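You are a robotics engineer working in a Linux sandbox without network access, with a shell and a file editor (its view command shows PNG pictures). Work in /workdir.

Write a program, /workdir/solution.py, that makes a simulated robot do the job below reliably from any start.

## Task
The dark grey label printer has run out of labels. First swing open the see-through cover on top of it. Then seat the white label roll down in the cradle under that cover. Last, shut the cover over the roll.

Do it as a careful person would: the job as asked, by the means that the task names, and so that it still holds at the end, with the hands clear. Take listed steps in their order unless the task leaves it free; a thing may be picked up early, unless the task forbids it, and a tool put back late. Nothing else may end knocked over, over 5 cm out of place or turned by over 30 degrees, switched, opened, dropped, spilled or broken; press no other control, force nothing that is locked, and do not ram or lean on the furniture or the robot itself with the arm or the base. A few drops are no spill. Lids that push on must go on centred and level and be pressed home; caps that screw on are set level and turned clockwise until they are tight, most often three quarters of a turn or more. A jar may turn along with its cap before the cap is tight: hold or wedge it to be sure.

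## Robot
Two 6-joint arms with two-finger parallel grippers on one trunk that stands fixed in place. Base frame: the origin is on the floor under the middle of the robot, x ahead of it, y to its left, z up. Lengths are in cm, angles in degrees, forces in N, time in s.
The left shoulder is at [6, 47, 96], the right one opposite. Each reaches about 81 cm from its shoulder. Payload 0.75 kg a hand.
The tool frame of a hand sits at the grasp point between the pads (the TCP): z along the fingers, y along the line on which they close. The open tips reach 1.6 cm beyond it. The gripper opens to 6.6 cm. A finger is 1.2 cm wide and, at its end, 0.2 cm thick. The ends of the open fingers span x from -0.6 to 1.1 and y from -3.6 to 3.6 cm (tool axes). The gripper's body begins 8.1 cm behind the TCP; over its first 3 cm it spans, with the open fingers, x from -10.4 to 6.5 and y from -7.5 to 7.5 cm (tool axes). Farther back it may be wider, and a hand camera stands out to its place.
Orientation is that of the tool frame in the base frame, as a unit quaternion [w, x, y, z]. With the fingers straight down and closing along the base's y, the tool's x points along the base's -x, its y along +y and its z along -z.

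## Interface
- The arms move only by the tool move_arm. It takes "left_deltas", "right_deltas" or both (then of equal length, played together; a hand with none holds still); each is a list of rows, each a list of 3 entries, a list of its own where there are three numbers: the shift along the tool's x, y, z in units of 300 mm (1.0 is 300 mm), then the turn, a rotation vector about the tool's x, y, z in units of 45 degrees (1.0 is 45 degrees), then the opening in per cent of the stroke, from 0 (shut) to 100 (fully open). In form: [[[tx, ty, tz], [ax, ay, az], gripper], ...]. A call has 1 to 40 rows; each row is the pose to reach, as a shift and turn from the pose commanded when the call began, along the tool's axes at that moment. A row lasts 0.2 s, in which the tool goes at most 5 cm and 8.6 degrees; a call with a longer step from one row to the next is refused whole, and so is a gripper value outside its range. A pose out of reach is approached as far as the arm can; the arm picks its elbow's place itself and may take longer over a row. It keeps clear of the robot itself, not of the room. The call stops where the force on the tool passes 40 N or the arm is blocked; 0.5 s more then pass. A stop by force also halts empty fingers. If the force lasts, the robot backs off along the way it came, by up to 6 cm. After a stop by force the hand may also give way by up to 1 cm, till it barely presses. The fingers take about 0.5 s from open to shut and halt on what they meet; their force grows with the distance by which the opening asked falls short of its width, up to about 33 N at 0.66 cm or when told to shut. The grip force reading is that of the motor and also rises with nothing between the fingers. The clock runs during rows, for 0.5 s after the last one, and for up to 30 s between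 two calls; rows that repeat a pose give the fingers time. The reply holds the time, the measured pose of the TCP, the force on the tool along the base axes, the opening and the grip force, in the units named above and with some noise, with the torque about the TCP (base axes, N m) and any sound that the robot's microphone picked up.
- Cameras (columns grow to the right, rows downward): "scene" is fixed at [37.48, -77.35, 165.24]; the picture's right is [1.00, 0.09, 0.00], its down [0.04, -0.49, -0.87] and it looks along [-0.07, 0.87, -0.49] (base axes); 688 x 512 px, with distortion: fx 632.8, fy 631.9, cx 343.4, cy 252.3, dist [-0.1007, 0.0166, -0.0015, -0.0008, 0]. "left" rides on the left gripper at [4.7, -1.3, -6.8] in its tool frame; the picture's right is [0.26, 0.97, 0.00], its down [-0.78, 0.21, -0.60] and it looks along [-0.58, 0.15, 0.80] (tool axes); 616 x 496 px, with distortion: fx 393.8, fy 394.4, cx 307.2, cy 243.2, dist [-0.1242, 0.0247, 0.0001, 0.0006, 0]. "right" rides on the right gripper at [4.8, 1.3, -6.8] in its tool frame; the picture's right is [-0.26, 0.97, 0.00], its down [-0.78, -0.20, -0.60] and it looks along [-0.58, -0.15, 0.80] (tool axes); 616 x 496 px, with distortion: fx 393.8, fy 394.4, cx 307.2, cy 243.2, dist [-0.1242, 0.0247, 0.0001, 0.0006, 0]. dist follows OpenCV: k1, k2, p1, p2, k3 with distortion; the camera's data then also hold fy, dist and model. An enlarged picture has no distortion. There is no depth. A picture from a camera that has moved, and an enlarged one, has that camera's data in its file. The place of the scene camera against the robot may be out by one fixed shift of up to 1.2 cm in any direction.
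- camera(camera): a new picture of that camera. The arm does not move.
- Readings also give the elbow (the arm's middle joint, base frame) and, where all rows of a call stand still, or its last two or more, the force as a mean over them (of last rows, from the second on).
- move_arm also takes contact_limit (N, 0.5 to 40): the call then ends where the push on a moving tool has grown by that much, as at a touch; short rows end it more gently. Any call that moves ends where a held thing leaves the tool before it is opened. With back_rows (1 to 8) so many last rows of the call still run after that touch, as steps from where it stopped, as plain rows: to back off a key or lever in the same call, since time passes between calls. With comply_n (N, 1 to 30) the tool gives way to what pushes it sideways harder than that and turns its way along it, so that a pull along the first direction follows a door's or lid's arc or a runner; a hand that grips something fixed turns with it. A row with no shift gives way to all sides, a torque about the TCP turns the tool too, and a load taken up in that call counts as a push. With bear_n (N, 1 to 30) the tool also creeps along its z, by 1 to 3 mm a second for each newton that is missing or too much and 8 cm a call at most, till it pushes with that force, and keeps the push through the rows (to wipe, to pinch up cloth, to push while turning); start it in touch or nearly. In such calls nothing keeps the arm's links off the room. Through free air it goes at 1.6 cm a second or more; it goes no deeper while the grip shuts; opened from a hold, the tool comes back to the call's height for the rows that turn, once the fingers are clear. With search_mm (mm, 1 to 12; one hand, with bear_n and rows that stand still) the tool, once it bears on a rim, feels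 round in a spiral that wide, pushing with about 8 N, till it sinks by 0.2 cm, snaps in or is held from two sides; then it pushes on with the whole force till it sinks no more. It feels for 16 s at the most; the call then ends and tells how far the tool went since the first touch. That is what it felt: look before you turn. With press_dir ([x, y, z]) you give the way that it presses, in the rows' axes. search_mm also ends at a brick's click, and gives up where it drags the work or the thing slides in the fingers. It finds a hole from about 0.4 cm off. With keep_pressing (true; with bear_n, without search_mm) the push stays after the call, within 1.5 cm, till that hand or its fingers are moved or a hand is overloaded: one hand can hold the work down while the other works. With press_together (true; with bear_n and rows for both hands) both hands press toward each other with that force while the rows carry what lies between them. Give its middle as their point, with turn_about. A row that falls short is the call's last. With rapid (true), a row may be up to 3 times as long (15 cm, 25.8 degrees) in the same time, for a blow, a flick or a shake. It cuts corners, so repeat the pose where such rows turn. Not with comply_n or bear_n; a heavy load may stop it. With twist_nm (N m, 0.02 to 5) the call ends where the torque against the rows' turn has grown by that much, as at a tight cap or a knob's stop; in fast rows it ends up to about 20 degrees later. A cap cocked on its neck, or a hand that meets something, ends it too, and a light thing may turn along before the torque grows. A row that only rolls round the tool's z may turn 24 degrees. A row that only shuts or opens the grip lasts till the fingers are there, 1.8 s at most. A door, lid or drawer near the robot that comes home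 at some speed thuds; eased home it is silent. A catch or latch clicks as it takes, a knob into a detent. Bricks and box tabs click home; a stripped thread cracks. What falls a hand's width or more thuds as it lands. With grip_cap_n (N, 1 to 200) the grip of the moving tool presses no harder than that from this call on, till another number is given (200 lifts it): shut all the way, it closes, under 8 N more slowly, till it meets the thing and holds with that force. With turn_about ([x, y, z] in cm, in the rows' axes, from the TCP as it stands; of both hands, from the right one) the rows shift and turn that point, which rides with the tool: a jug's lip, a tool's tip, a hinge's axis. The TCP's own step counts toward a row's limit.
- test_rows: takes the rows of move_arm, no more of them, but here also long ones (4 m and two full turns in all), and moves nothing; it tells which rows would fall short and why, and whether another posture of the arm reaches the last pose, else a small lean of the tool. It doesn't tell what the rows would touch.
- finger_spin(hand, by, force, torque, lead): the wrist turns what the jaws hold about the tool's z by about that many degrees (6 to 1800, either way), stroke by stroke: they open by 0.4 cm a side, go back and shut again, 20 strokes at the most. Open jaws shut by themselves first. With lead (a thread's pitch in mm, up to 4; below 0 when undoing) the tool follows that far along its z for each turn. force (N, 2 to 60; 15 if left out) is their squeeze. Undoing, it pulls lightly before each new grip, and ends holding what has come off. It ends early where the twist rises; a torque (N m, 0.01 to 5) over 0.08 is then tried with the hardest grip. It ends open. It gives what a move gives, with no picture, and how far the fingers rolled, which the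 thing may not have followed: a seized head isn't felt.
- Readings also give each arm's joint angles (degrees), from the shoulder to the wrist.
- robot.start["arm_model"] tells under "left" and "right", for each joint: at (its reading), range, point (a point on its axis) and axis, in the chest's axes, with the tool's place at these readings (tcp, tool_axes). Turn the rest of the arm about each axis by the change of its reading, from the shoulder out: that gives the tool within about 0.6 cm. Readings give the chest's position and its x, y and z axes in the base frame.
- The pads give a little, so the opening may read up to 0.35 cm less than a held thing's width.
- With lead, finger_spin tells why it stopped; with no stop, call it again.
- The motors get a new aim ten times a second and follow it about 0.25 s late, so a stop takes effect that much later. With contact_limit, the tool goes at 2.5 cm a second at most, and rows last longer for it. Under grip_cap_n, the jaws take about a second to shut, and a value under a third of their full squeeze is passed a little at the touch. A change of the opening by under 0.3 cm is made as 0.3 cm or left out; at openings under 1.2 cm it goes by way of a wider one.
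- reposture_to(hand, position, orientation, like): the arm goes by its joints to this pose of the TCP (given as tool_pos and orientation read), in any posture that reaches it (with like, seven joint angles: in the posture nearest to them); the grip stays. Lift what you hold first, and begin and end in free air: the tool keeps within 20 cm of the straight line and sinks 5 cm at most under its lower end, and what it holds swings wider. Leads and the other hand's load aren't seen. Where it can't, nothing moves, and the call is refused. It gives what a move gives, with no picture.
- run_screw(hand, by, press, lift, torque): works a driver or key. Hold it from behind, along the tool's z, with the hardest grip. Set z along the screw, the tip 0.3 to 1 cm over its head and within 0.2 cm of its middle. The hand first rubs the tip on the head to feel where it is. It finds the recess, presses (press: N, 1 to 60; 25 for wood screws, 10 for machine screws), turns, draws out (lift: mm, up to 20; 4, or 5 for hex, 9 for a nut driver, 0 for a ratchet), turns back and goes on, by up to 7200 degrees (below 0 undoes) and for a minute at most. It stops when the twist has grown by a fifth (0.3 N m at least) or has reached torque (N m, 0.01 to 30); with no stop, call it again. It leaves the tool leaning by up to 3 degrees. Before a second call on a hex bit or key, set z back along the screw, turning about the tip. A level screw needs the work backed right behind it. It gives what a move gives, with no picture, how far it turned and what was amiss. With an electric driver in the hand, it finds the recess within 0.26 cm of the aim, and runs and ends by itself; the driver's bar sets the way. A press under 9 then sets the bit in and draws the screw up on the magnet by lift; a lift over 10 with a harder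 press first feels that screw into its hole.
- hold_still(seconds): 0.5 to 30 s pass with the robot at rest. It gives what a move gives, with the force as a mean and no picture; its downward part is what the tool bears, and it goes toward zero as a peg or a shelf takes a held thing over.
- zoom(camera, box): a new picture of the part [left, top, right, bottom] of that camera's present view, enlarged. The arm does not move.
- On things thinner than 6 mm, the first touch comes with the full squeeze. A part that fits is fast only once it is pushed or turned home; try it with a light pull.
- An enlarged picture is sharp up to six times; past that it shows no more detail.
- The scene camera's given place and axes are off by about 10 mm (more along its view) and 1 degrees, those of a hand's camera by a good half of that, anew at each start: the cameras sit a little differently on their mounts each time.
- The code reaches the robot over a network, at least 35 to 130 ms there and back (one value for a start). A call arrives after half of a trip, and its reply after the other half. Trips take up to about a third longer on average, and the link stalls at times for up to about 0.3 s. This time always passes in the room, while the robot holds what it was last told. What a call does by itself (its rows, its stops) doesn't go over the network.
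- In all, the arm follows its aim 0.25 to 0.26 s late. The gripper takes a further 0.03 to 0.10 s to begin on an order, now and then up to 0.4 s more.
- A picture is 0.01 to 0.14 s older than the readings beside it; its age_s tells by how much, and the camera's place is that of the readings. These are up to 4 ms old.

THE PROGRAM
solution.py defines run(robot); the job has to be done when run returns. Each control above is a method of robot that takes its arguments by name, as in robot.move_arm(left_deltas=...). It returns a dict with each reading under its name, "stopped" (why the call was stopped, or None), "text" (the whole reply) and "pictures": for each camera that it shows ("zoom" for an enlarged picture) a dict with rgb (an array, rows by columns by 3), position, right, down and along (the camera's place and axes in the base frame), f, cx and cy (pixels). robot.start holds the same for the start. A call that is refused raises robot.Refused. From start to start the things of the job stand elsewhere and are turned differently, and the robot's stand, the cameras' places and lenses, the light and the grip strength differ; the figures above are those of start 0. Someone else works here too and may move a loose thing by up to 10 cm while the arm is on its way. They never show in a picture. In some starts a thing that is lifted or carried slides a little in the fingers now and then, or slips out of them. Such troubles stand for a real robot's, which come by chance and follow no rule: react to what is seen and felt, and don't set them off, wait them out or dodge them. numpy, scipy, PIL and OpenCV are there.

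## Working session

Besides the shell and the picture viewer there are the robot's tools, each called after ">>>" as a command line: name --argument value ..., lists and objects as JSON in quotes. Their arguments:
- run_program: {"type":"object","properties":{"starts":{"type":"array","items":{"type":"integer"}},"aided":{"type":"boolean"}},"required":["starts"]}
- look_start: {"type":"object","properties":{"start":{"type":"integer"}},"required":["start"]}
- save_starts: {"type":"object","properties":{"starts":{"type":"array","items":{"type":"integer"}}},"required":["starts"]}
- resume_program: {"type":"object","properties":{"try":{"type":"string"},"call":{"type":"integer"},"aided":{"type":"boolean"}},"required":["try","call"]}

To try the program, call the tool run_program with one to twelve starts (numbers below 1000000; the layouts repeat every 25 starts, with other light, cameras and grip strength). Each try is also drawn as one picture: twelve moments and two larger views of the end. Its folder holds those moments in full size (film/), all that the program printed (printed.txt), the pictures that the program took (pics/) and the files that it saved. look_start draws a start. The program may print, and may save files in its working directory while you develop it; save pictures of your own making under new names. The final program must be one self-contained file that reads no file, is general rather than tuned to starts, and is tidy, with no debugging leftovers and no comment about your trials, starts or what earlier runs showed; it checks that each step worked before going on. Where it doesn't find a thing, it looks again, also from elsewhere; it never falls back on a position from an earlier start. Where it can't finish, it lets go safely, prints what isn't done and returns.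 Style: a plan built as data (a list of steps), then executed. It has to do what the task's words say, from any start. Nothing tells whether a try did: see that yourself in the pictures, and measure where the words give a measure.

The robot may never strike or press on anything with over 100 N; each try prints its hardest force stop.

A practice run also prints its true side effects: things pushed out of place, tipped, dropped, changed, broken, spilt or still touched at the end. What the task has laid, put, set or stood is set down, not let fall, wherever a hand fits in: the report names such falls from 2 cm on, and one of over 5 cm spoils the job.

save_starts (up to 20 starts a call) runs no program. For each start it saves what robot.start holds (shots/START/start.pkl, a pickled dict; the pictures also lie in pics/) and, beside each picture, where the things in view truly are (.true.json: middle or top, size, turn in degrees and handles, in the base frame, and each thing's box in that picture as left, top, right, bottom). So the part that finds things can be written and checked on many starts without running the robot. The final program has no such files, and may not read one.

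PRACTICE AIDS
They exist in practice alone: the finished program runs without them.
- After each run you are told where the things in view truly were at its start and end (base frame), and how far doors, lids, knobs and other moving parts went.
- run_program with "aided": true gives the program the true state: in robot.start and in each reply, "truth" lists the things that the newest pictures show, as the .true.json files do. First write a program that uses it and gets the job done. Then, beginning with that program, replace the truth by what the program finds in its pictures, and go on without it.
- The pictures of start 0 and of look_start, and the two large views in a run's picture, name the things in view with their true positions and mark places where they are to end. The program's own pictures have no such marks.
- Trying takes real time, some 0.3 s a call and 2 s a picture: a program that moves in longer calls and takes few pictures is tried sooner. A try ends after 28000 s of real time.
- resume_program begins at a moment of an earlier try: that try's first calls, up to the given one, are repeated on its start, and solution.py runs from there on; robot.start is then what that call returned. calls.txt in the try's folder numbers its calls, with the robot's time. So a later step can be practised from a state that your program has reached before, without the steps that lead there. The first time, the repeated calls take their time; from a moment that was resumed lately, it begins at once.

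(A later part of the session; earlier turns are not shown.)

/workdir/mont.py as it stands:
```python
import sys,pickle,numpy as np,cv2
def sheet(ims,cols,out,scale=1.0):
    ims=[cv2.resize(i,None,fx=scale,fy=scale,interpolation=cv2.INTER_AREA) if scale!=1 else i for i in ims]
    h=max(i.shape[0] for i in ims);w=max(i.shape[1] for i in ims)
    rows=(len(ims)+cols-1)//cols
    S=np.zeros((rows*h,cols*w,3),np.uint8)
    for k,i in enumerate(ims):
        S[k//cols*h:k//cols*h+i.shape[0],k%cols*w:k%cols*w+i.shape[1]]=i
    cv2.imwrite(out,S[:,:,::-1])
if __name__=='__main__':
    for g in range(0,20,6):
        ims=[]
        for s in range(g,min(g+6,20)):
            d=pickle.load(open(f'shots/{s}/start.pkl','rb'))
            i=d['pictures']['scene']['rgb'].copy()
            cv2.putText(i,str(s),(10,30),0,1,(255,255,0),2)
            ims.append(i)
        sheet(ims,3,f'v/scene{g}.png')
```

View /workdir/v/scene0.png

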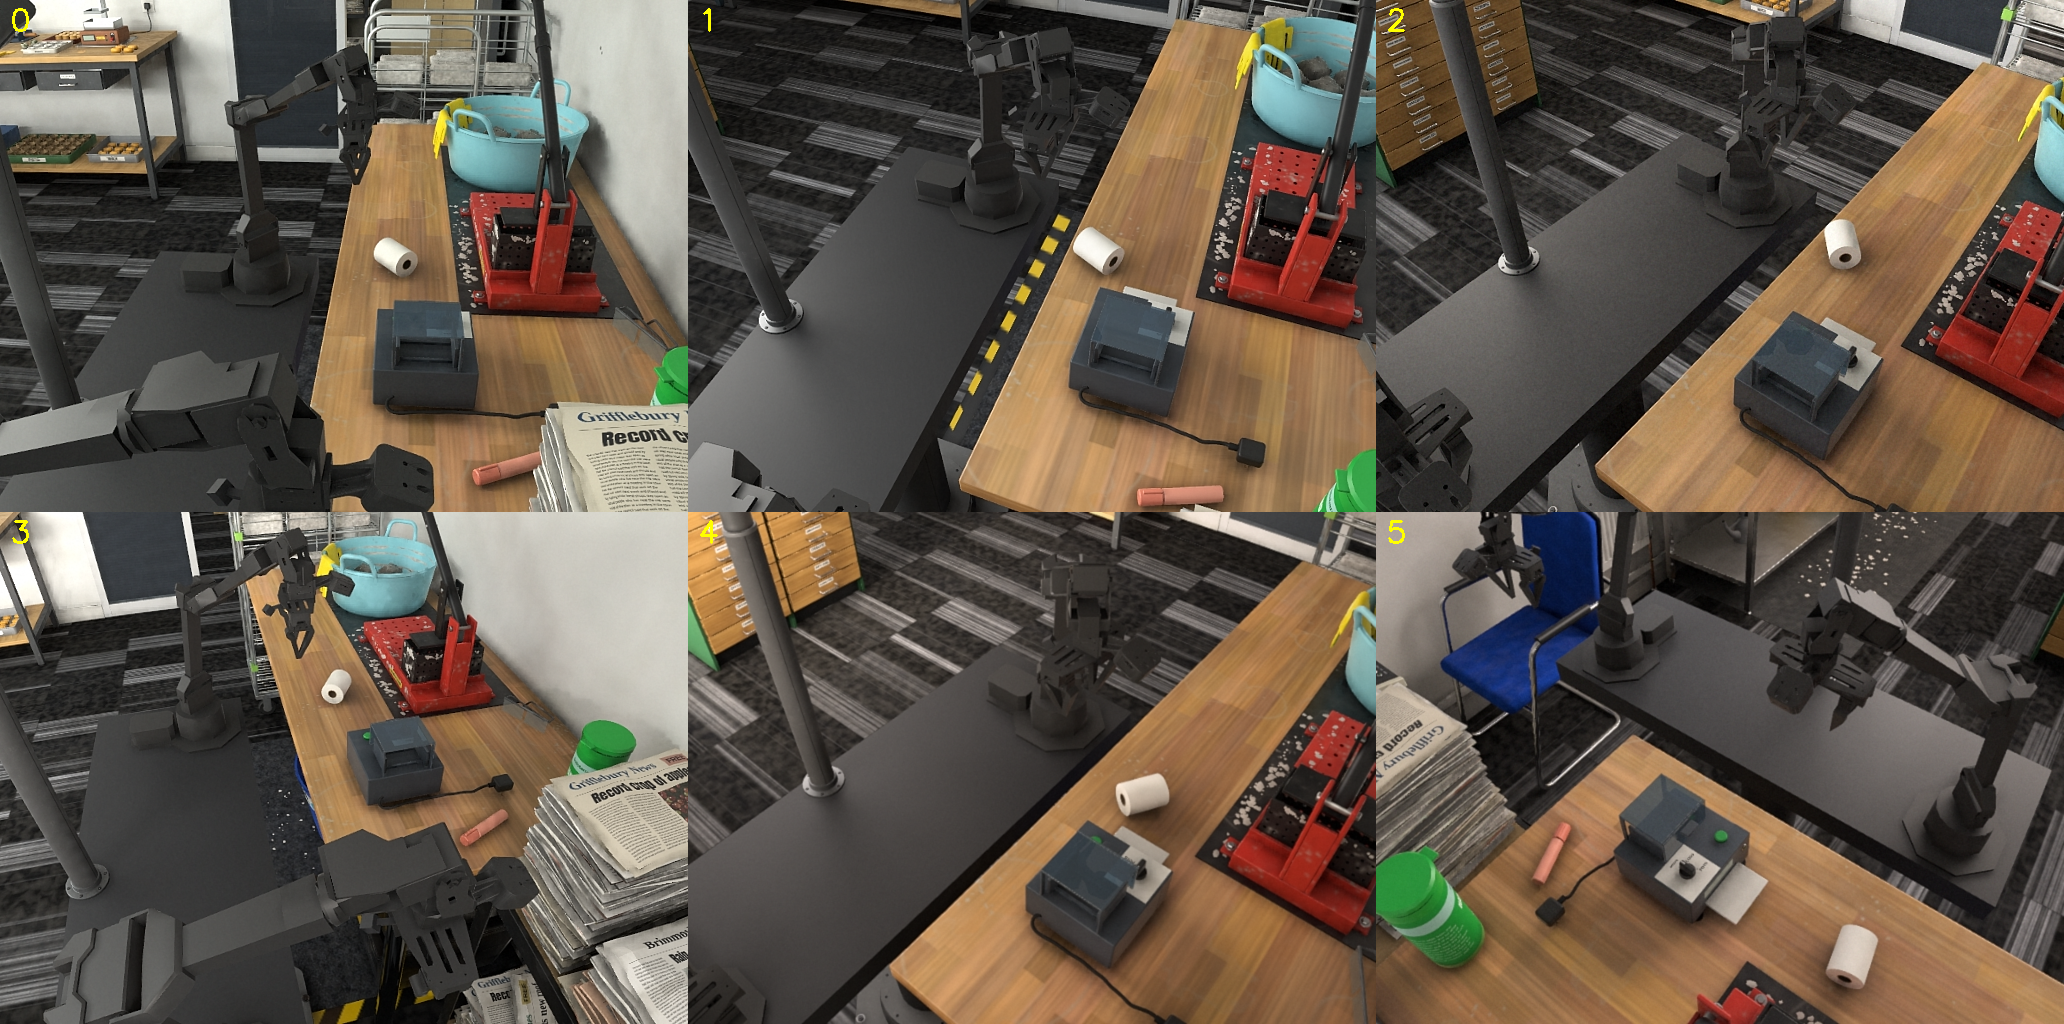

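View /workdir/v/scene6.png

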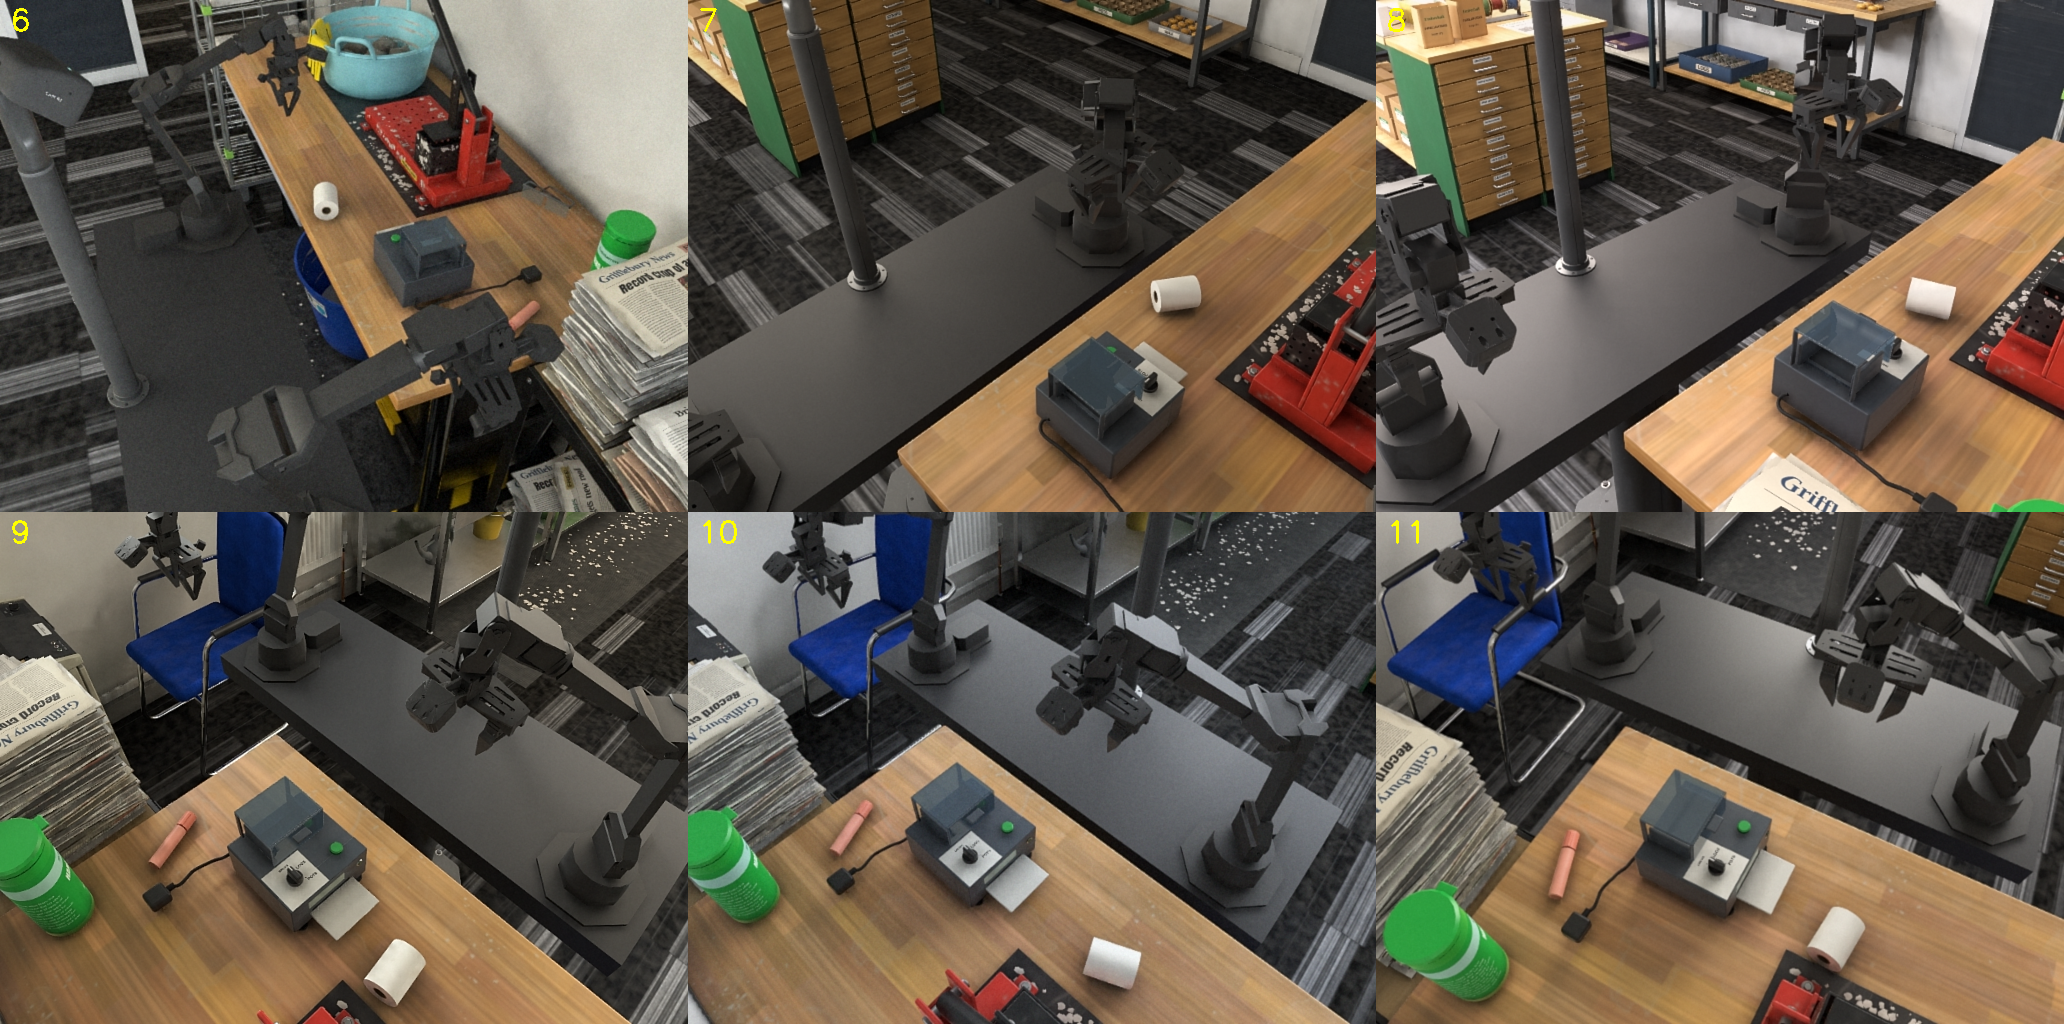

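View /workdir/v/scene12.png

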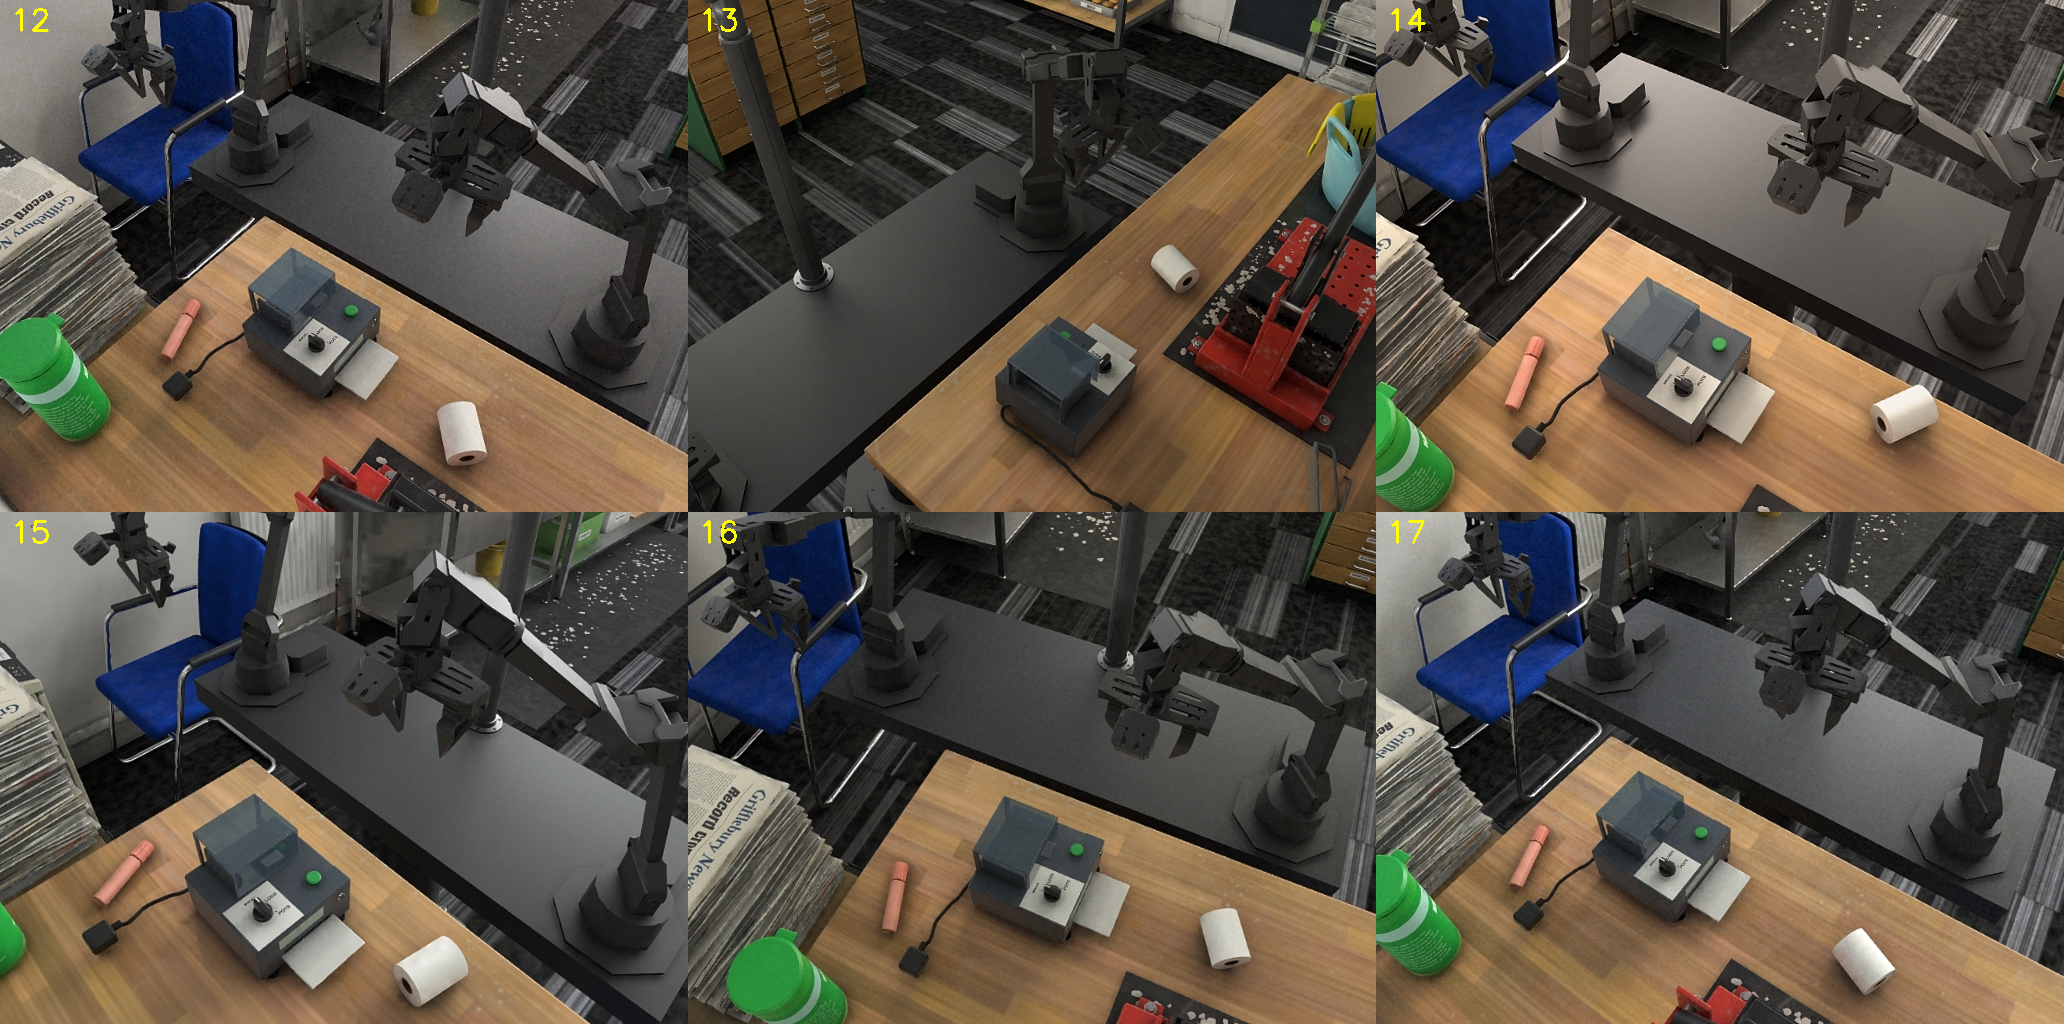

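```bash
cd /workdir; mkdir -p dev; cat > dev/base.py <<'E'
import pickle, json
import numpy as np, cv2
from scipy.spatial.transform import Rotation as Rot
np.set_printoptions(precision=2, suppress=True, linewidth=200)

def unit(v):
    v=np.asarray(v,float); return v/np.linalg.norm(v)
def quat_R(q):
    return Rot.from_quat([q[1],q[2],q[3],q[0]]).as_matrix()
def R_quat(R):
    x,y,z,w=Rot.from_matrix(R).as_quat(); return [float(w),float(x),float(y),float(z)]
def rv(v,deg=None):
    v=np.asarray(v,float)
    if deg is not None: v=unit(v)*np.radians(deg)
    return Rot.from_rotvec(v).as_matrix()
def logR(R): return Rot.from_matrix(R).as_rotvec()
def frame(z,y):
    z=unit(z); y=np.asarray(y,float); y=unit(y-z*(y@z)); return np.column_stack([np.cross(y,z),y,z])
def radial(p,pitch,roll=0,sh=(6,47)):
    d=unit([p[0]-sh[0],p[1]-sh[1],0]); a=np.radians(pitch)
    z=d*np.sin(a)+np.array([0,0,-np.cos(a)]); y=np.cross([0,0,1],d)
    return frame(z,y)@rv([0,0,1],roll) if roll else frame(z,y)

class Arm:
    def __init__(s,robot,side,last=None):
        s.robot=robot; s.side=side; s.last=last or robot.start
        s.p,s.R=s.read(); s.grip=100
    def read(s):
        return np.array(s.last[s.side+'_tool_pos'],float),quat_R(s.last[s.side+'_orientation'])
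    def show(s,tag=''):
        r=s.last; p,R=s.read(); k=s.side+'_'
        print(tag,'t',r['time_s'],'pos',p,'err',p-s.p,'rot',np.degrees(logR(R@s.R.T)),'F',r[k+'contact_force'],'w',r[k+'gripper_width'],'gf',r[k+'finger_force'],'q',r[k+'joint angles'],'stop',r['stopped'])
    def path(s,poses,grip=None,step=3.0,turn=7.0,hold=0,**kw):
        if grip is not None: s.grip=grip
        pts=[]; p0,R0=s.p,s.R
        for p,R in poses:
            p=np.asarray(p,float); w=logR(R0.T@R)
            n=max(1,int(np.ceil(max(np.linalg.norm(p-p0)/step,np.degrees(np.linalg.norm(w))/turn))))
            pts+=[(p0+(p-p0)*i/n,R0@rv(w*i/n)) for i in range(1,n+1)]
            p0,R0=p,R
        pts+=[pts[-1]]*hold
        while pts:
            n=0
            while n<min(40,len(pts)) and np.linalg.norm(logR(s.R.T@pts[n][1]))<2.8: n+=1
            chunk,pts=pts[:n],pts[n:]
            rows=[[(s.R.T@(p-s.p)/30).tolist(),(np.degrees(logR(s.R.T@R))/45).tolist(),s.grip] for p,R in chunk]
            s.last=s.robot.move_arm(**{s.side+'_deltas':rows},**kw)
            s.p,s.R=chunk[-1]
            if s.last['stopped']: break
        return s.last
    def go(s,p,R=None,**kw):
        return s.path([(p,s.R if R is None else R)],**kw)

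def truth(r,name):
    for t in r['truth'] if isinstance(r['truth'],list) else r['truth']['things']:
        if t['name']==name: return t
E
cat > dev/kin.py <<'E'
from base import *
class Kin:
    def __init__(s,m,chest=(0,0,96)):
        s.idx=[i for i in range(7) if np.linalg.norm(m['axis'][i])>0.5]
        s.at=np.array(m['at'])[s.idx]; s.rng=np.array(m['range'])[s.idx]
        s.pt=np.array(m['point'])[s.idx]+chest; s.ax=np.array([unit(m['axis'][i]) for i in s.idx])
        s.tcp=np.array(m['tcp'])+chest; s.R=Rot.from_matrix(np.array(m['tool_axes']).T).as_matrix()
    def fk(s,q):
        R=np.eye(3); t=np.zeros(3); P=[];A=[]
        for i in range(6):
            P.append(R@s.pt[i]+t); A.append(R@s.ax[i])
            Q=rv(s.ax[i]*np.radians(q[i]-s.at[i]))
            t=t+R@(s.pt[i]-Q@s.pt[i]); R=R@Q
        return R@s.tcp+t,R@s.R,np.array(P),np.array(A)
    def ik(s,p,R,q0,it=60):
        q=np.array(q0,float)
        for _ in range(it):
            a,B,P,A=s.fk(q)
            e=np.r_[p-a,20*logR(R@B.T)]
            if np.linalg.norm(e)<0.01: break
            J=np.vstack([np.cross(A,a-P).T,20*A.T])
            dq=np.degrees(np.linalg.solve(J.T@J+0.5*np.eye(6),J.T@e))
            dq*=min(1,20/np.abs(dq).max())
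            q=np.clip(q+dq,s.rng[:,0],s.rng[:,1])
        return q,np.linalg.norm(e)
E
cat > dev/ex1.py <<'E'
def run(robot):
    print(type(robot.start['truth']), str(robot.start['truth'])[:300])
    L=Arm(robot,'left')
    cov=truth(robot.start,'label printer roll cover'); P=np.array(cov['pivot'])
    robot.zoom(camera='scene',box=[360,280,500,384])
    log=[]
    for p,pitch in [(P+[-8,22,22],10),(P+[-6,10,20],20),(P+[-4,6,14],25),(P+[-3,22,12],10)]:
        L.go(p,radial(p,pitch),hold=2); L.show()
        print(L.last['text']); print(list(L.last['pictures']))
        r=robot.camera(camera='left'); log.append(r)
    p=P+[0,24,8]
    L.go(p,frame([0,-.5,-.85],[1,0,0]),hold=2); L.show()
    log.append(robot.camera(camera='left'))
    p=P+[-16,8,8]
    L.go(p+[0,10,10],radial(p,10)); L.show()
    L.go(p,frame([.2,-.1,-.9],[0,1,0]),hold=2); L.show()
    log.append(robot.camera(camera='left'))
    print(r['text'])
    pickle.dump(log,open('log.pkl','wb'))
E
cat dev/base.py dev/ex1.py > solution.py
```

```text
(no output)
```

>>> run_program --starts '[0]' --aided true

```text
start 0: the program ran to its end; ended at 17 s after 14 calls; force stops 0; side effects: none; picture: runs/002_start0/film.png
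truly, at the start (base frame, cm): label printer roll cover middle [43.0, 6.1, 104.2], turned to -0.0 degrees (shut 0.0, open 90.0); label roll middle [37.4, 44.8, 93.1], turned -50.0 degrees; label printer roll cradle top [43.0, 4.8, 98.5], turned -180.0 degrees; label printer print button middle [38.5, 13.5, 98.8], slid to -0.0 (shut 0.0, open 0.4); label printer middle [43.0, 11.7, 96.2], turned -180.0 degrees; briquette press ram middle [68.0, 40.5, 109.2], slid to 0.0 (shut -0.2, open 5.0); folded newspaper middle [69.7, -34.5, 114.9], turned -90.0 degrees; folded newspaper middle [69.8, -35.0, 112.7], turned 88.0 degrees; folded newspaper middle [69.8, -34.9, 110.5], turned -92.0 degrees; rumpled newspaper middle [69.0, -56.5, 104.6], turned -90.0 degrees; rumpled newspaper middle [70.0, -34.5, 116.9], turned -87.0 degrees; folded newspaper middle [69.5, -56.6, 101.8], turned -90.0 degrees; folded newspaper middle [70.1, -34.9, 106.2], turned -88.0 degrees; folded newspaper middle [70.4, -34.1, 108.4], turned 90.0 degrees; folded newspaper middle [70.3, -34.3, 104.0], turned -92.0 degrees; folded newspaper middle [69.6, -57.1, 99.6], turned -88.0 degrees
truly, at the end (base frame, cm): label printer roll cover middle [43.0, 6.1, 104.2], turned to -0.0 degrees (shut 0.0, open 90.0); label roll middle [37.4, 44.8, 93.1], turned -50.0 degrees; label printer roll cradle top [43.0, 4.8, 98.5], turned -180.0 degrees; label printer print button middle [38.5, 13.5, 98.8], slid to -0.0 (shut 0.0, open 0.4); label printer middle [43.0, 11.7, 96.2], turned -180.0 degrees; label printer product dial middle [47.2, 13.0, 99.6], turned to 0.0 degrees (shut 0.0, open 120.0); label printer cord middle [48.3, -2.1, 92.0]; wax marker middle [56.2, -12.3, 91.3], turned -158.0 degrees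; folded newspaper middle [69.7, -34.5, 114.9], turned -90.0 degrees; label printer plug middle [64.9, -3.0, 92.1], turned -90.0 degrees; folded newspaper middle [69.8, -35.0, 112.7], turned 88.0 degrees; folded newspaper middle [69.8, -34.9, 110.5], turned -92.0 degrees; rumpled newspaper middle [69.0, -56.5, 104.6], turned -90.0 degrees; rumpled newspaper middle [70.0, -34.5, 116.9], turned -87.0 degrees; folded newspaper middle [69.5, -56.6, 101.8], turned -90.0 degrees; folded newspaper middle [70.1, -34.9, 106.2], turned -88.0 degrees
truly, parts that move: label printer roll cover turns from 0 (shut) to 90 (open) degrees: -0 at the start, -0 to -0 on the way, -0 at the end; label printer print button slides from 0 (shut) to 4 (open) mm: -0 at the start, -0 to -0 on the way, -0 at the end; briquette press ram slides from -2 (shut) to 50 (open) mm: 0 at the start, 0 to 0 on the way, 0 at the end; label printer product dial turns from 0 (shut) to 120 (open) degrees: 0 at the start, 0 to 0 on the way, 0 at the end
.06] F [10.6, -11.5, 10.5] w 6.6 gf 0.0 q [51.0, 19.2, 0.0, 55.1, -0.1, 81.7, -0.2] stop None
time_s: 6.4
left_tool_pos: [39.05, 6.16, 112.24]
left_orientation: [0.189, 0.422, 0.882, -0.089]
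left_contact_force: [10.6, -11.5, 10.5]
left_mean force: [9.16, -10.75, 10.0]
left_torque: [0.27, 0.22, -0.06]
left_gripper_width: 6.6
left_finger_force: 0.0
left_joint angles: [51.0, 19.2, 0.0, 55.1, -0.1, 81.7, -0.2]
left_elbow: [15.82, 34.91, 122.39]
right_tool_pos: [30.04, -47.02, 115.82]
right_orientation: [-0.004, 0.003, 1.0, 0.001]
right_contact_force: [0.4, 0.3, -1.9]
right_mean force: [-0.46, 0.18, -1.29]
right_torque: [-0.03, -0.21, -0.05]
right_gripper_width: 6.6
right_finger_force: 0.0
right_joint angles: [-0.1, -19.2, 0.0, 90.8, 0.1, 108.9, 0.1]
right_elbow: [1.69, -47.02, 126.28]
left joints allow a turn about the tool's z of: [170.0, -170.0]
chest position: [0.01, -0.01, 96.0]
chest axes: [[1.0, 0.0, 0.0], [0.0, 1.0, 0.0], [0.0, 0.0, 1.0]]
[]
 t 8.7 pos [ 40.27  21.77 109.96] err [ 0.27 -0.23 -1.04] rot [ 0.55  0.88 -0.04] F [13.7, -12.7, 7.2] w 6.6 gf 0.0 q [36.3, 7.5, 0.0, 73.5, 0.1, 90.1, -0.1] stop None
time_s: 8.7
left_tool_pos: [40.27, 21.77, 109.96]
left_orientation: [0.074, 0.311, 0.947, -0.025]
left_contact_force: [13.7, -12.7, 7.2]
left_mean force: [14.43, -12.07, 6.93]
left_torque: [-0.11, -0.29, 0.08]
left_gripper_width: 6.6
left_finger_force: 0.0
left_joint angles: [36.3, 7.5, 0.0, 73.5, 0.1, 90.1, -0.1]
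left_elbow: [13.9, 41.18, 125.01]
right_tool_pos: [30.04, -47.02, 115.82]
right_orientation: [-0.004, 0.003, 1.0, 0.001]
right_contact_force: [-0.9, 0.3, -0.9]
right_mean force: [-0.7, 0.24, -0.6]
right_torque: [0.0, -0.14, -0.03]
right_gripper_width: 6.6
right_finger_force: 0.0
right_joint angles: [-0.1, -19.2, 0.0, 90.7, 0.1, 108.9, 0.1]
right_elbow: [1.69, -47.02, 126.28]
left joints allow a turn about the tool's z of: [170.0, -170.0]
chest position: [0.01, -0.01, 96.0]
chest axes: [[1.0, 0.0, 0.0], [0.0, 1.0, 0.0], [0.0, 0.0, 1.0]]
[]
 t 11.6 pos [ 42.9   23.99 107.44] err [-0.1  -0.01  0.44] rot [-0.2  -0.67  0.01] F [-2.8, 0.4, 2.0] w 6.6 gf 0.1 q [19.3, 5.6, 0.0, 85.6, 29.2, 78.6, -74.2] stop None
 t 13.7 pos [ 26.75  18.15 116.68] err [-0.25  0.15 -0.32] rot [ 0.18  0.13 -0.13] F [-5.5, 8.8, -11.0] w 6.6 gf 0.0 q [53.5, -3.9, 0.0, 74.4, 1.4, 99.9, -8.0] stop None
 t 16.5 pos [ 26.95   8.35 106.84] err [-0.05  0.35 -0.16] rot [0.54 0.22 0.03] F [-6.1, 14.9, -6.8] w 6.6 gf 0.1 q [65.5, 8.5, 0.0, 78.6, -8.8, 82.6, 65.1] stop None
taken
```

```bash
cd /workdir; ls -R runs/002_start0; cat runs/002_start0/calls.txt; head -c 3000 runs/002_start0/printed.txt; python3 - <<'E'
import cv2,glob
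from mont import sheet
f=sorted(glob.glob('runs/002_start0/pics/*.png')); print(f)
sheet([cv2.imread(x)[:,:,::-1] for x in f if 'left' in x and '000' not in x.split('/')[-1]],3,'v/a.png')
E
```

```text
runs/002_start0:
calls.txt
film
film.png
log.pkl
pics
printed.txt
solution.py

runs/002_start0/film:
00_0s.png
01_0s.png
02_6s.png
03_6s.png
04_6s.png
05_12s.png
06_12s.png
07_17s.png
08_17s.png
09_17s.png
10_17s.png
11_17s.png

runs/002_start0/pics:
000_left.json
000_left.png
000_right.json
000_right.png
000_scene.json
000_scene.png
001_zoom.json
001_zoom.png
003_left.json
003_left.png
005_left.json
005_left.png
008_left.json
008_left.png
010_left.json
010_left.png
013_left.json
013_left.png
016_left.json
016_left.png
1 0.1 s zoom
2 2.5 s move_arm
3 2.6 s camera
4 4.6 s move_arm
5 4.7 s camera
6 6.4 s move_arm
7 6.5 s camera
8 8.7 s move_arm
9 8.8 s camera
10 11.6 s move_arm
11 11.7 s camera
12 13.7 s move_arm
13 16.5 s move_arm
14 16.6 s camera
<class 'list'> [{'name': 'label printer roll cover', 'centre': [43.0, 6.1, 104.2], 'handles': [[43.0, 10.6, 104.3]], 'moves': 'turns', 'axis': [1.0, 0.0, 0.0], 'pivot': [43.0, 0.0, 99.0], 'now': -0.0, 'shut_open': [0.0, 90.0]}, {'name': 'label roll', 'centre': [37.4, 44.8, 93.1], 'size': [8.0, 6.2, 6.2], 'yaw': -5
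 t 2.5 pos [ 34.78  22.23 121.  ] err [-0.22  0.23  0.  ] rot [0.31 0.11 0.27] F [-11.3, 11.0, -16.2] w 6.6 gf 0.0 q [40.8, 5.7, 0.0, 53.4, -0.2, 111.3, 0.2] stop None
time_s: 2.5
left_tool_pos: [34.78, 22.23, 121.0]
left_orientation: [0.08, 0.345, 0.935, -0.028]
left_contact_force: [-11.3, 11.0, -16.2]
left_mean force: [-11.82, 11.33, -15.55]
left_torque: [0.23, 0.28, 0.0]
left_gripper_width: 6.6
left_finger_force: 0.0
left_joint angles: [40.8, 5.7, 0.0, 53.4, -0.2, 111.3, 0.2]
left_elbow: [12.7, 41.2, 125.29]
right_tool_pos: [30.05, -47.02, 115.81]
right_orientation: [-0.004, 0.003, 1.0, 0.001]
right_contact_force: [-0.6, 1.3, -1.8]
right_mean force: [-0.31, 0.3, -1.47]
right_torque: [-0.03, -0.24, -0.05]
right_gripper_width: 6.6
right_finger_force: 0.0
right_joint angles: [-0.1, -19.2, 0.0, 90.8, 0.1, 108.9, 0.1]
right_elbow: [1.69, -47.02, 126.28]
left joints allow a turn about the tool's z of: [170.0, -170.0]
chest position: [0.01, -0.01, 96.0]
chest axes: [[1.0, 0.0, 0.0], [0.0, 1.0, 0.0], [0.0, 0.0, 1.0]]
[]
 t 4.6 pos [ 36.97  10.4  118.92] err [-0.03  0.4  -0.08] rot [0.5  0.22 0.27] F [-12.7, 18.0, -16.5] w 6.6 gf 0.1 q [49.8, 19.3, 0.0, 39.7, -0.2, 101.5, -0.1] stop None
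time_s: 4.6
left_tool_pos: [36.97, 10.4, 118.92]
left_orientation: [0.154, 0.415, 0.894, -0.07]
left_contact_force: [-12.7, 18.0, -16.5]
left_mean force: [-13.32, 16.45, -16.73]
left_torque: [0.17, 0.32, 0.01]
left_gripper_width: 6.6
left_finger_force: 0.1
left_joint angles: [49.8, 19.3, 0.0, 39.7, -0.2, 101.5, -0.1]
left_elbow: [16.0, 35.11, 122.3]
right_tool_pos: [30.04, -47.02, 115.81]
right_orientation: [-0.004, 0.003, 1.0, 0.001]
right_contact_force: [-0.7, 0.8, -2.0]
right_mean force: [-0.15, 0.48, -1.21]
right_torque: [-0.06, -0.25, -0.06]
right_gripper_width: 6.6
right_finger_force: 0.1
right_joint angles: [-0.1, -19.2, 0.0, 90.8, 0.1, 108.9, 0.1]
right_elbow: [1.69, -47.02, 126.28]
left joints allow a turn about the tool's z of: [170.0, -170.0]
chest position: [0.01, -0.01, 96.0]
chest axes: [[1.0, 0.0, 0.0], [0.0, 1.0, 0.0], [0.0, 0.0, 1.0]]
[]
 t 6.4 pos [ 39.05   6.16 112.24] err [ 0.05  0.16 -0.76] rot [0.78 0.44 0.06] F [10.6, -11.5, 10.5] w 6.6 gf 0.0 q [51.0, 19.2, 0.0, 55.1, -0.1, 81.7, -0.2] stop None
time_s: 6.4
left_tool_pos: [39.05, 6.16, 112.24]
left_orientation: [0.189, 0.422, 0.882, -0.089]
left_contact_force: [10.6, -11.5, 10.5]
left_mean force: [9.16, -10.75, 10.0]
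left_torque: [0.27, 0.22, -0.06]
left_gripper_width: 6.6
left_finger_force: 0.0
left_joint angles: [51.0, 19.2, 0.0, 55.1, -0.1, 81.7, -0.2]
left_elbow: [15.82, 34.91, 122.39]
right_tool_pos: [30.04, -47.02, 115.82]
right_orientation: [-0.004, 0.003, 1.0, 0.001]
right_cont['runs/002_start0/pics/000_left.png', 'runs/002_start0/pics/000_right.png', 'runs/002_start0/pics/000_scene.png', 'runs/002_start0/pics/001_zoom.png', 'runs/002_start0/pics/003_left.png', 'runs/002_start0/pics/005_left.png', 'runs/002_start0/pics/008_left.png', 'runs/002_start0/pics/010_left.png', 'runs/002_start0/pics/013_left.png', 'runs/002_start0/pics/016_left.png']
```

View /workdir/v/a.png

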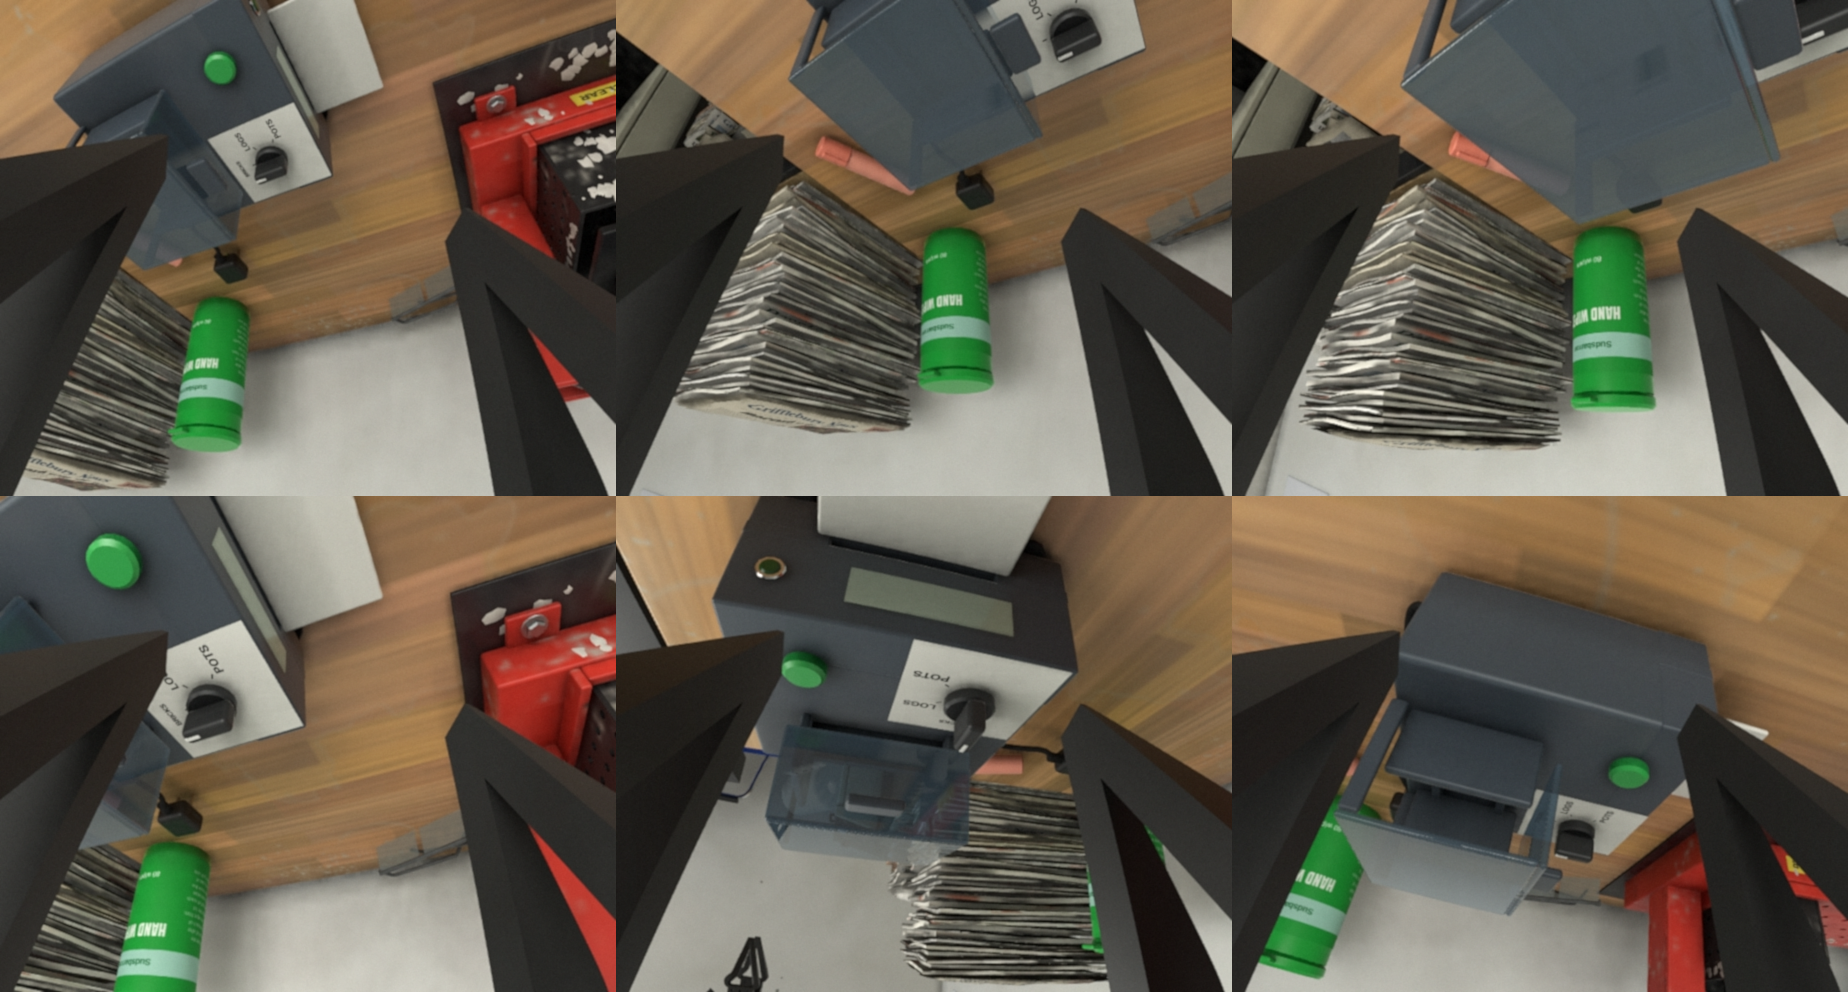

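View /workdir/runs/002_start0/pics/001_zoom.png

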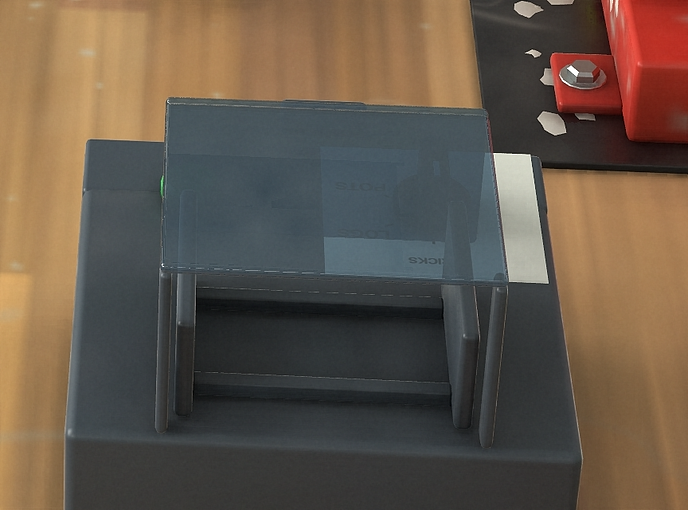

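```bash
cd /workdir; cat runs/002_start0/pics/001_zoom.json; python3 - <<'E'
import pickle
l=pickle.load(open('runs/002_start0/log.pkl','rb'))
print(l[0].keys()); print(l[0]['truth'])
E
```

```text
{"position": [37.48, -77.35, 165.24], "right": [0.9964, 0.0853, 0.0], "down": [0.0416, -0.4864, -0.8728], "along": [-0.0744, 0.8696, -0.4882], "f": 3048.1, "cx": -77.7, "cy": -133.6, "age_s": 0.113}dict_keys(['stopped', 'text', 'taken', 'truth', 'pictures'])
[{'name': 'label printer roll cover', 'centre': [43.0, 6.1, 104.2], 'handles': [[43.0, 10.6, 104.3]], 'moves': 'turns', 'axis': [1.0, 0.0, 0.0], 'pivot': [43.0, 0.0, 99.0], 'now': -0.0, 'shut_open': [0.0, 90.0]}, {'name': 'label roll', 'centre': [37.4, 44.8, 93.1], 'size': [8.0, 6.2, 6.2], 'yaw': -50.0, 'tilt': 0, 'foot_top_z': [90.0, 96.2]}, {'name': 'label printer roll cradle', 'top': [43.0, 4.8, 98.5], 'size': [8.4, 6.0], 'yaw': -180.0}, {'name': 'label printer print button', 'centre': [38.5, 13.5, 98.8], 'handles': [[38.5, 13.5, 99.3]], 'moves': 'slides', 'axis': [0.0, 0.0, -1.0], 'now': -0.0, 'shut_open': [0.0, 0.4]}, {'name': 'label printer product dial', 'centre': [47.2, 13.0, 99.6], 'handles': [[47.2, 13.0, 100.3]], 'moves': 'turns', 'axis': [0.0, 0.0, -1.0], 'pivot': [47.2, 13.0, 98.5], 'now': 0.0, 'shut_open': [0.0, 120.0]}, {'name': 'label printer', 'centre': [43.0, 11.7, 96.2], 'size': [17.0, 23.5, 12.5], 'yaw': -180.0, 'tilt': 0, 'foot_top_z': [90.0, 102.5]}, {'name': 'label printer cord', 'centre': [48.3, -2.1, 92.0], 'corners': [[61.8, -3.0, 93.2], [37.0, -0.3, 92.1], [37.3, -1.4, 91.3], [61.8, -3.0, 93.2]], 'top_z': 93.2}, {'name': 'briquette press ram', 'centre': [68.0, 40.5, 109.2], 'moves': 'slides', 'axis': [0.0, 0.0, -1.0], 'now': 0.0, 'shut_open': [-0.2, 5.0]}, {'name': 'folded newspaper', 'centre':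 [69.7, -34.5, 114.9], 'size': [18.8, 28.8, 2.2], 'yaw': -90.0, 'tilt': 0, 'foot_top_z': [113.8, 116.0]}, {'name': 'folded newspaper', 'centre': [69.8, -35.0, 112.7], 'size': [18.8, 28.8, 2.2], 'yaw': 88.0, 'tilt': 0, 'foot_top_z': [111.6, 113.8]}, {'name': 'folded newspaper', 'centre': [69.8, -34.9, 110.5], 'size': [18.8, 28.8, 2.2], 'yaw': -92.0, 'tilt': 0, 'foot_top_z': [109.4, 111.7]}, {'name': 'rumpled newspaper', 'centre': [69.0, -56.5, 104.6], 'size': [17.6, 27.0, 3.5], 'yaw': -90.0, 'tilt': 0, 'foot_top_z': [102.9, 106.4]}, {'name': 'rumpled newspaper', 'centre': [70.0, -34.5, 116.9], 'size': [17.6, 27.0, 1.6], 'yaw': -87.0, 'tilt': 0, 'foot_top_z': [116.0, 117.7]}, {'name': 'folded newspaper', 'centre': [69.5, -56.6, 101.8], 'size': [18.8, 28.8, 2.2], 'yaw': -90.0, 'tilt': 0, 'foot_top_z': [100.7, 102.9]}, {'name': 'folded newspaper', 'centre': [70.1, -34.9, 106.2], 'size': [18.8, 28.8, 2.2], 'yaw': -88.0, 'tilt': 0, 'foot_top_z': [105.1, 107.3]}, {'name': 'folded newspaper', 'centre': [70.4, -34.1, 108.4], 'size': [18.8, 28.8, 2.2], 'yaw': 90.0, 'tilt': 0, 'foot_top_z': [107.3, 109.5]}]
```

```bash
cd /workdir; cat >> dev/base.py <<'E'

def cam_axes(c): return np.array([c['right'],c['down'],c['along']],float)
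def project(c,X):
    Y=(np.atleast_2d(X)-c['position'])@cam_axes(c).T
    x,y=Y[:,0]/Y[:,2],Y[:,1]/Y[:,2]
    if c.get('dist') is not None:
        k1,k2,p1,p2,k3=c['dist']; r=x*x+y*y; g=1+k1*r+k2*r*r+k3*r**3
        x,y=x*g+2*p1*x*y+p2*(r+2*x*x),y*g+p1*(r+2*y*y)+2*p2*x*y
    return np.c_[c['f']*x+c['cx'],c.get('fy',c['f'])*y+c['cy']]
def rays(c,uv):
    uv=np.atleast_2d(np.asarray(uv,float))
    K=np.array([[c['f'],0,c['cx']],[0,c.get('fy',c['f']),c['cy']],[0,0,1]])
    d=np.asarray(c['dist'],float) if c.get('dist') is not None else np.zeros(5)
    xy=cv2.undistortPointsIter(uv.reshape(-1,1,2),K,d,None,None,(3,30,1e-7)).reshape(-1,2)
    r=np.c_[xy,np.ones(len(xy))]@cam_axes(c)
    return r/np.linalg.norm(r,axis=1,keepdims=True)
def on_z(c,uv,z):
    r=rays(c,uv); return c['position']+r*((z-c['position'][2])/r[:,2])[:,None]
def zoom_at(robot,name,c,X,half):
    u=project(c,X)[0]; h,w=c['rgb'].shape[:2]
    a=half*c['f']/np.linalg.norm(X-c['position']); b=a*h/w
    u=np.clip(u,[a,b],[w-a,h-b])
    return robot.zoom(camera=name,box=[int(u[0]-a),int(u[1]-b),int(u[0]+a),int(u[1]+b)])['pictures']['zoom']
E
cat > dev/ex2.py <<'E'
def run(robot):
    cov=truth(robot.start,'label printer roll cover'); P=np.array(cov['pivot'])
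    c=robot.start['pictures']['scene']
    log=[zoom_at(robot,'scene',c,P+[0,9,-1],18),zoom_at(robot,'scene',c,P+[0,6,2],9)]
    roll=truth(robot.start,'label roll')
    log.append(zoom_at(robot,'scene',c,np.array(roll['centre']),9))
    pickle.dump((P,log,roll),open('log.pkl','wb'))
E
cat dev/base.py dev/ex2.py > solution.py
```

```text
(no output)
```

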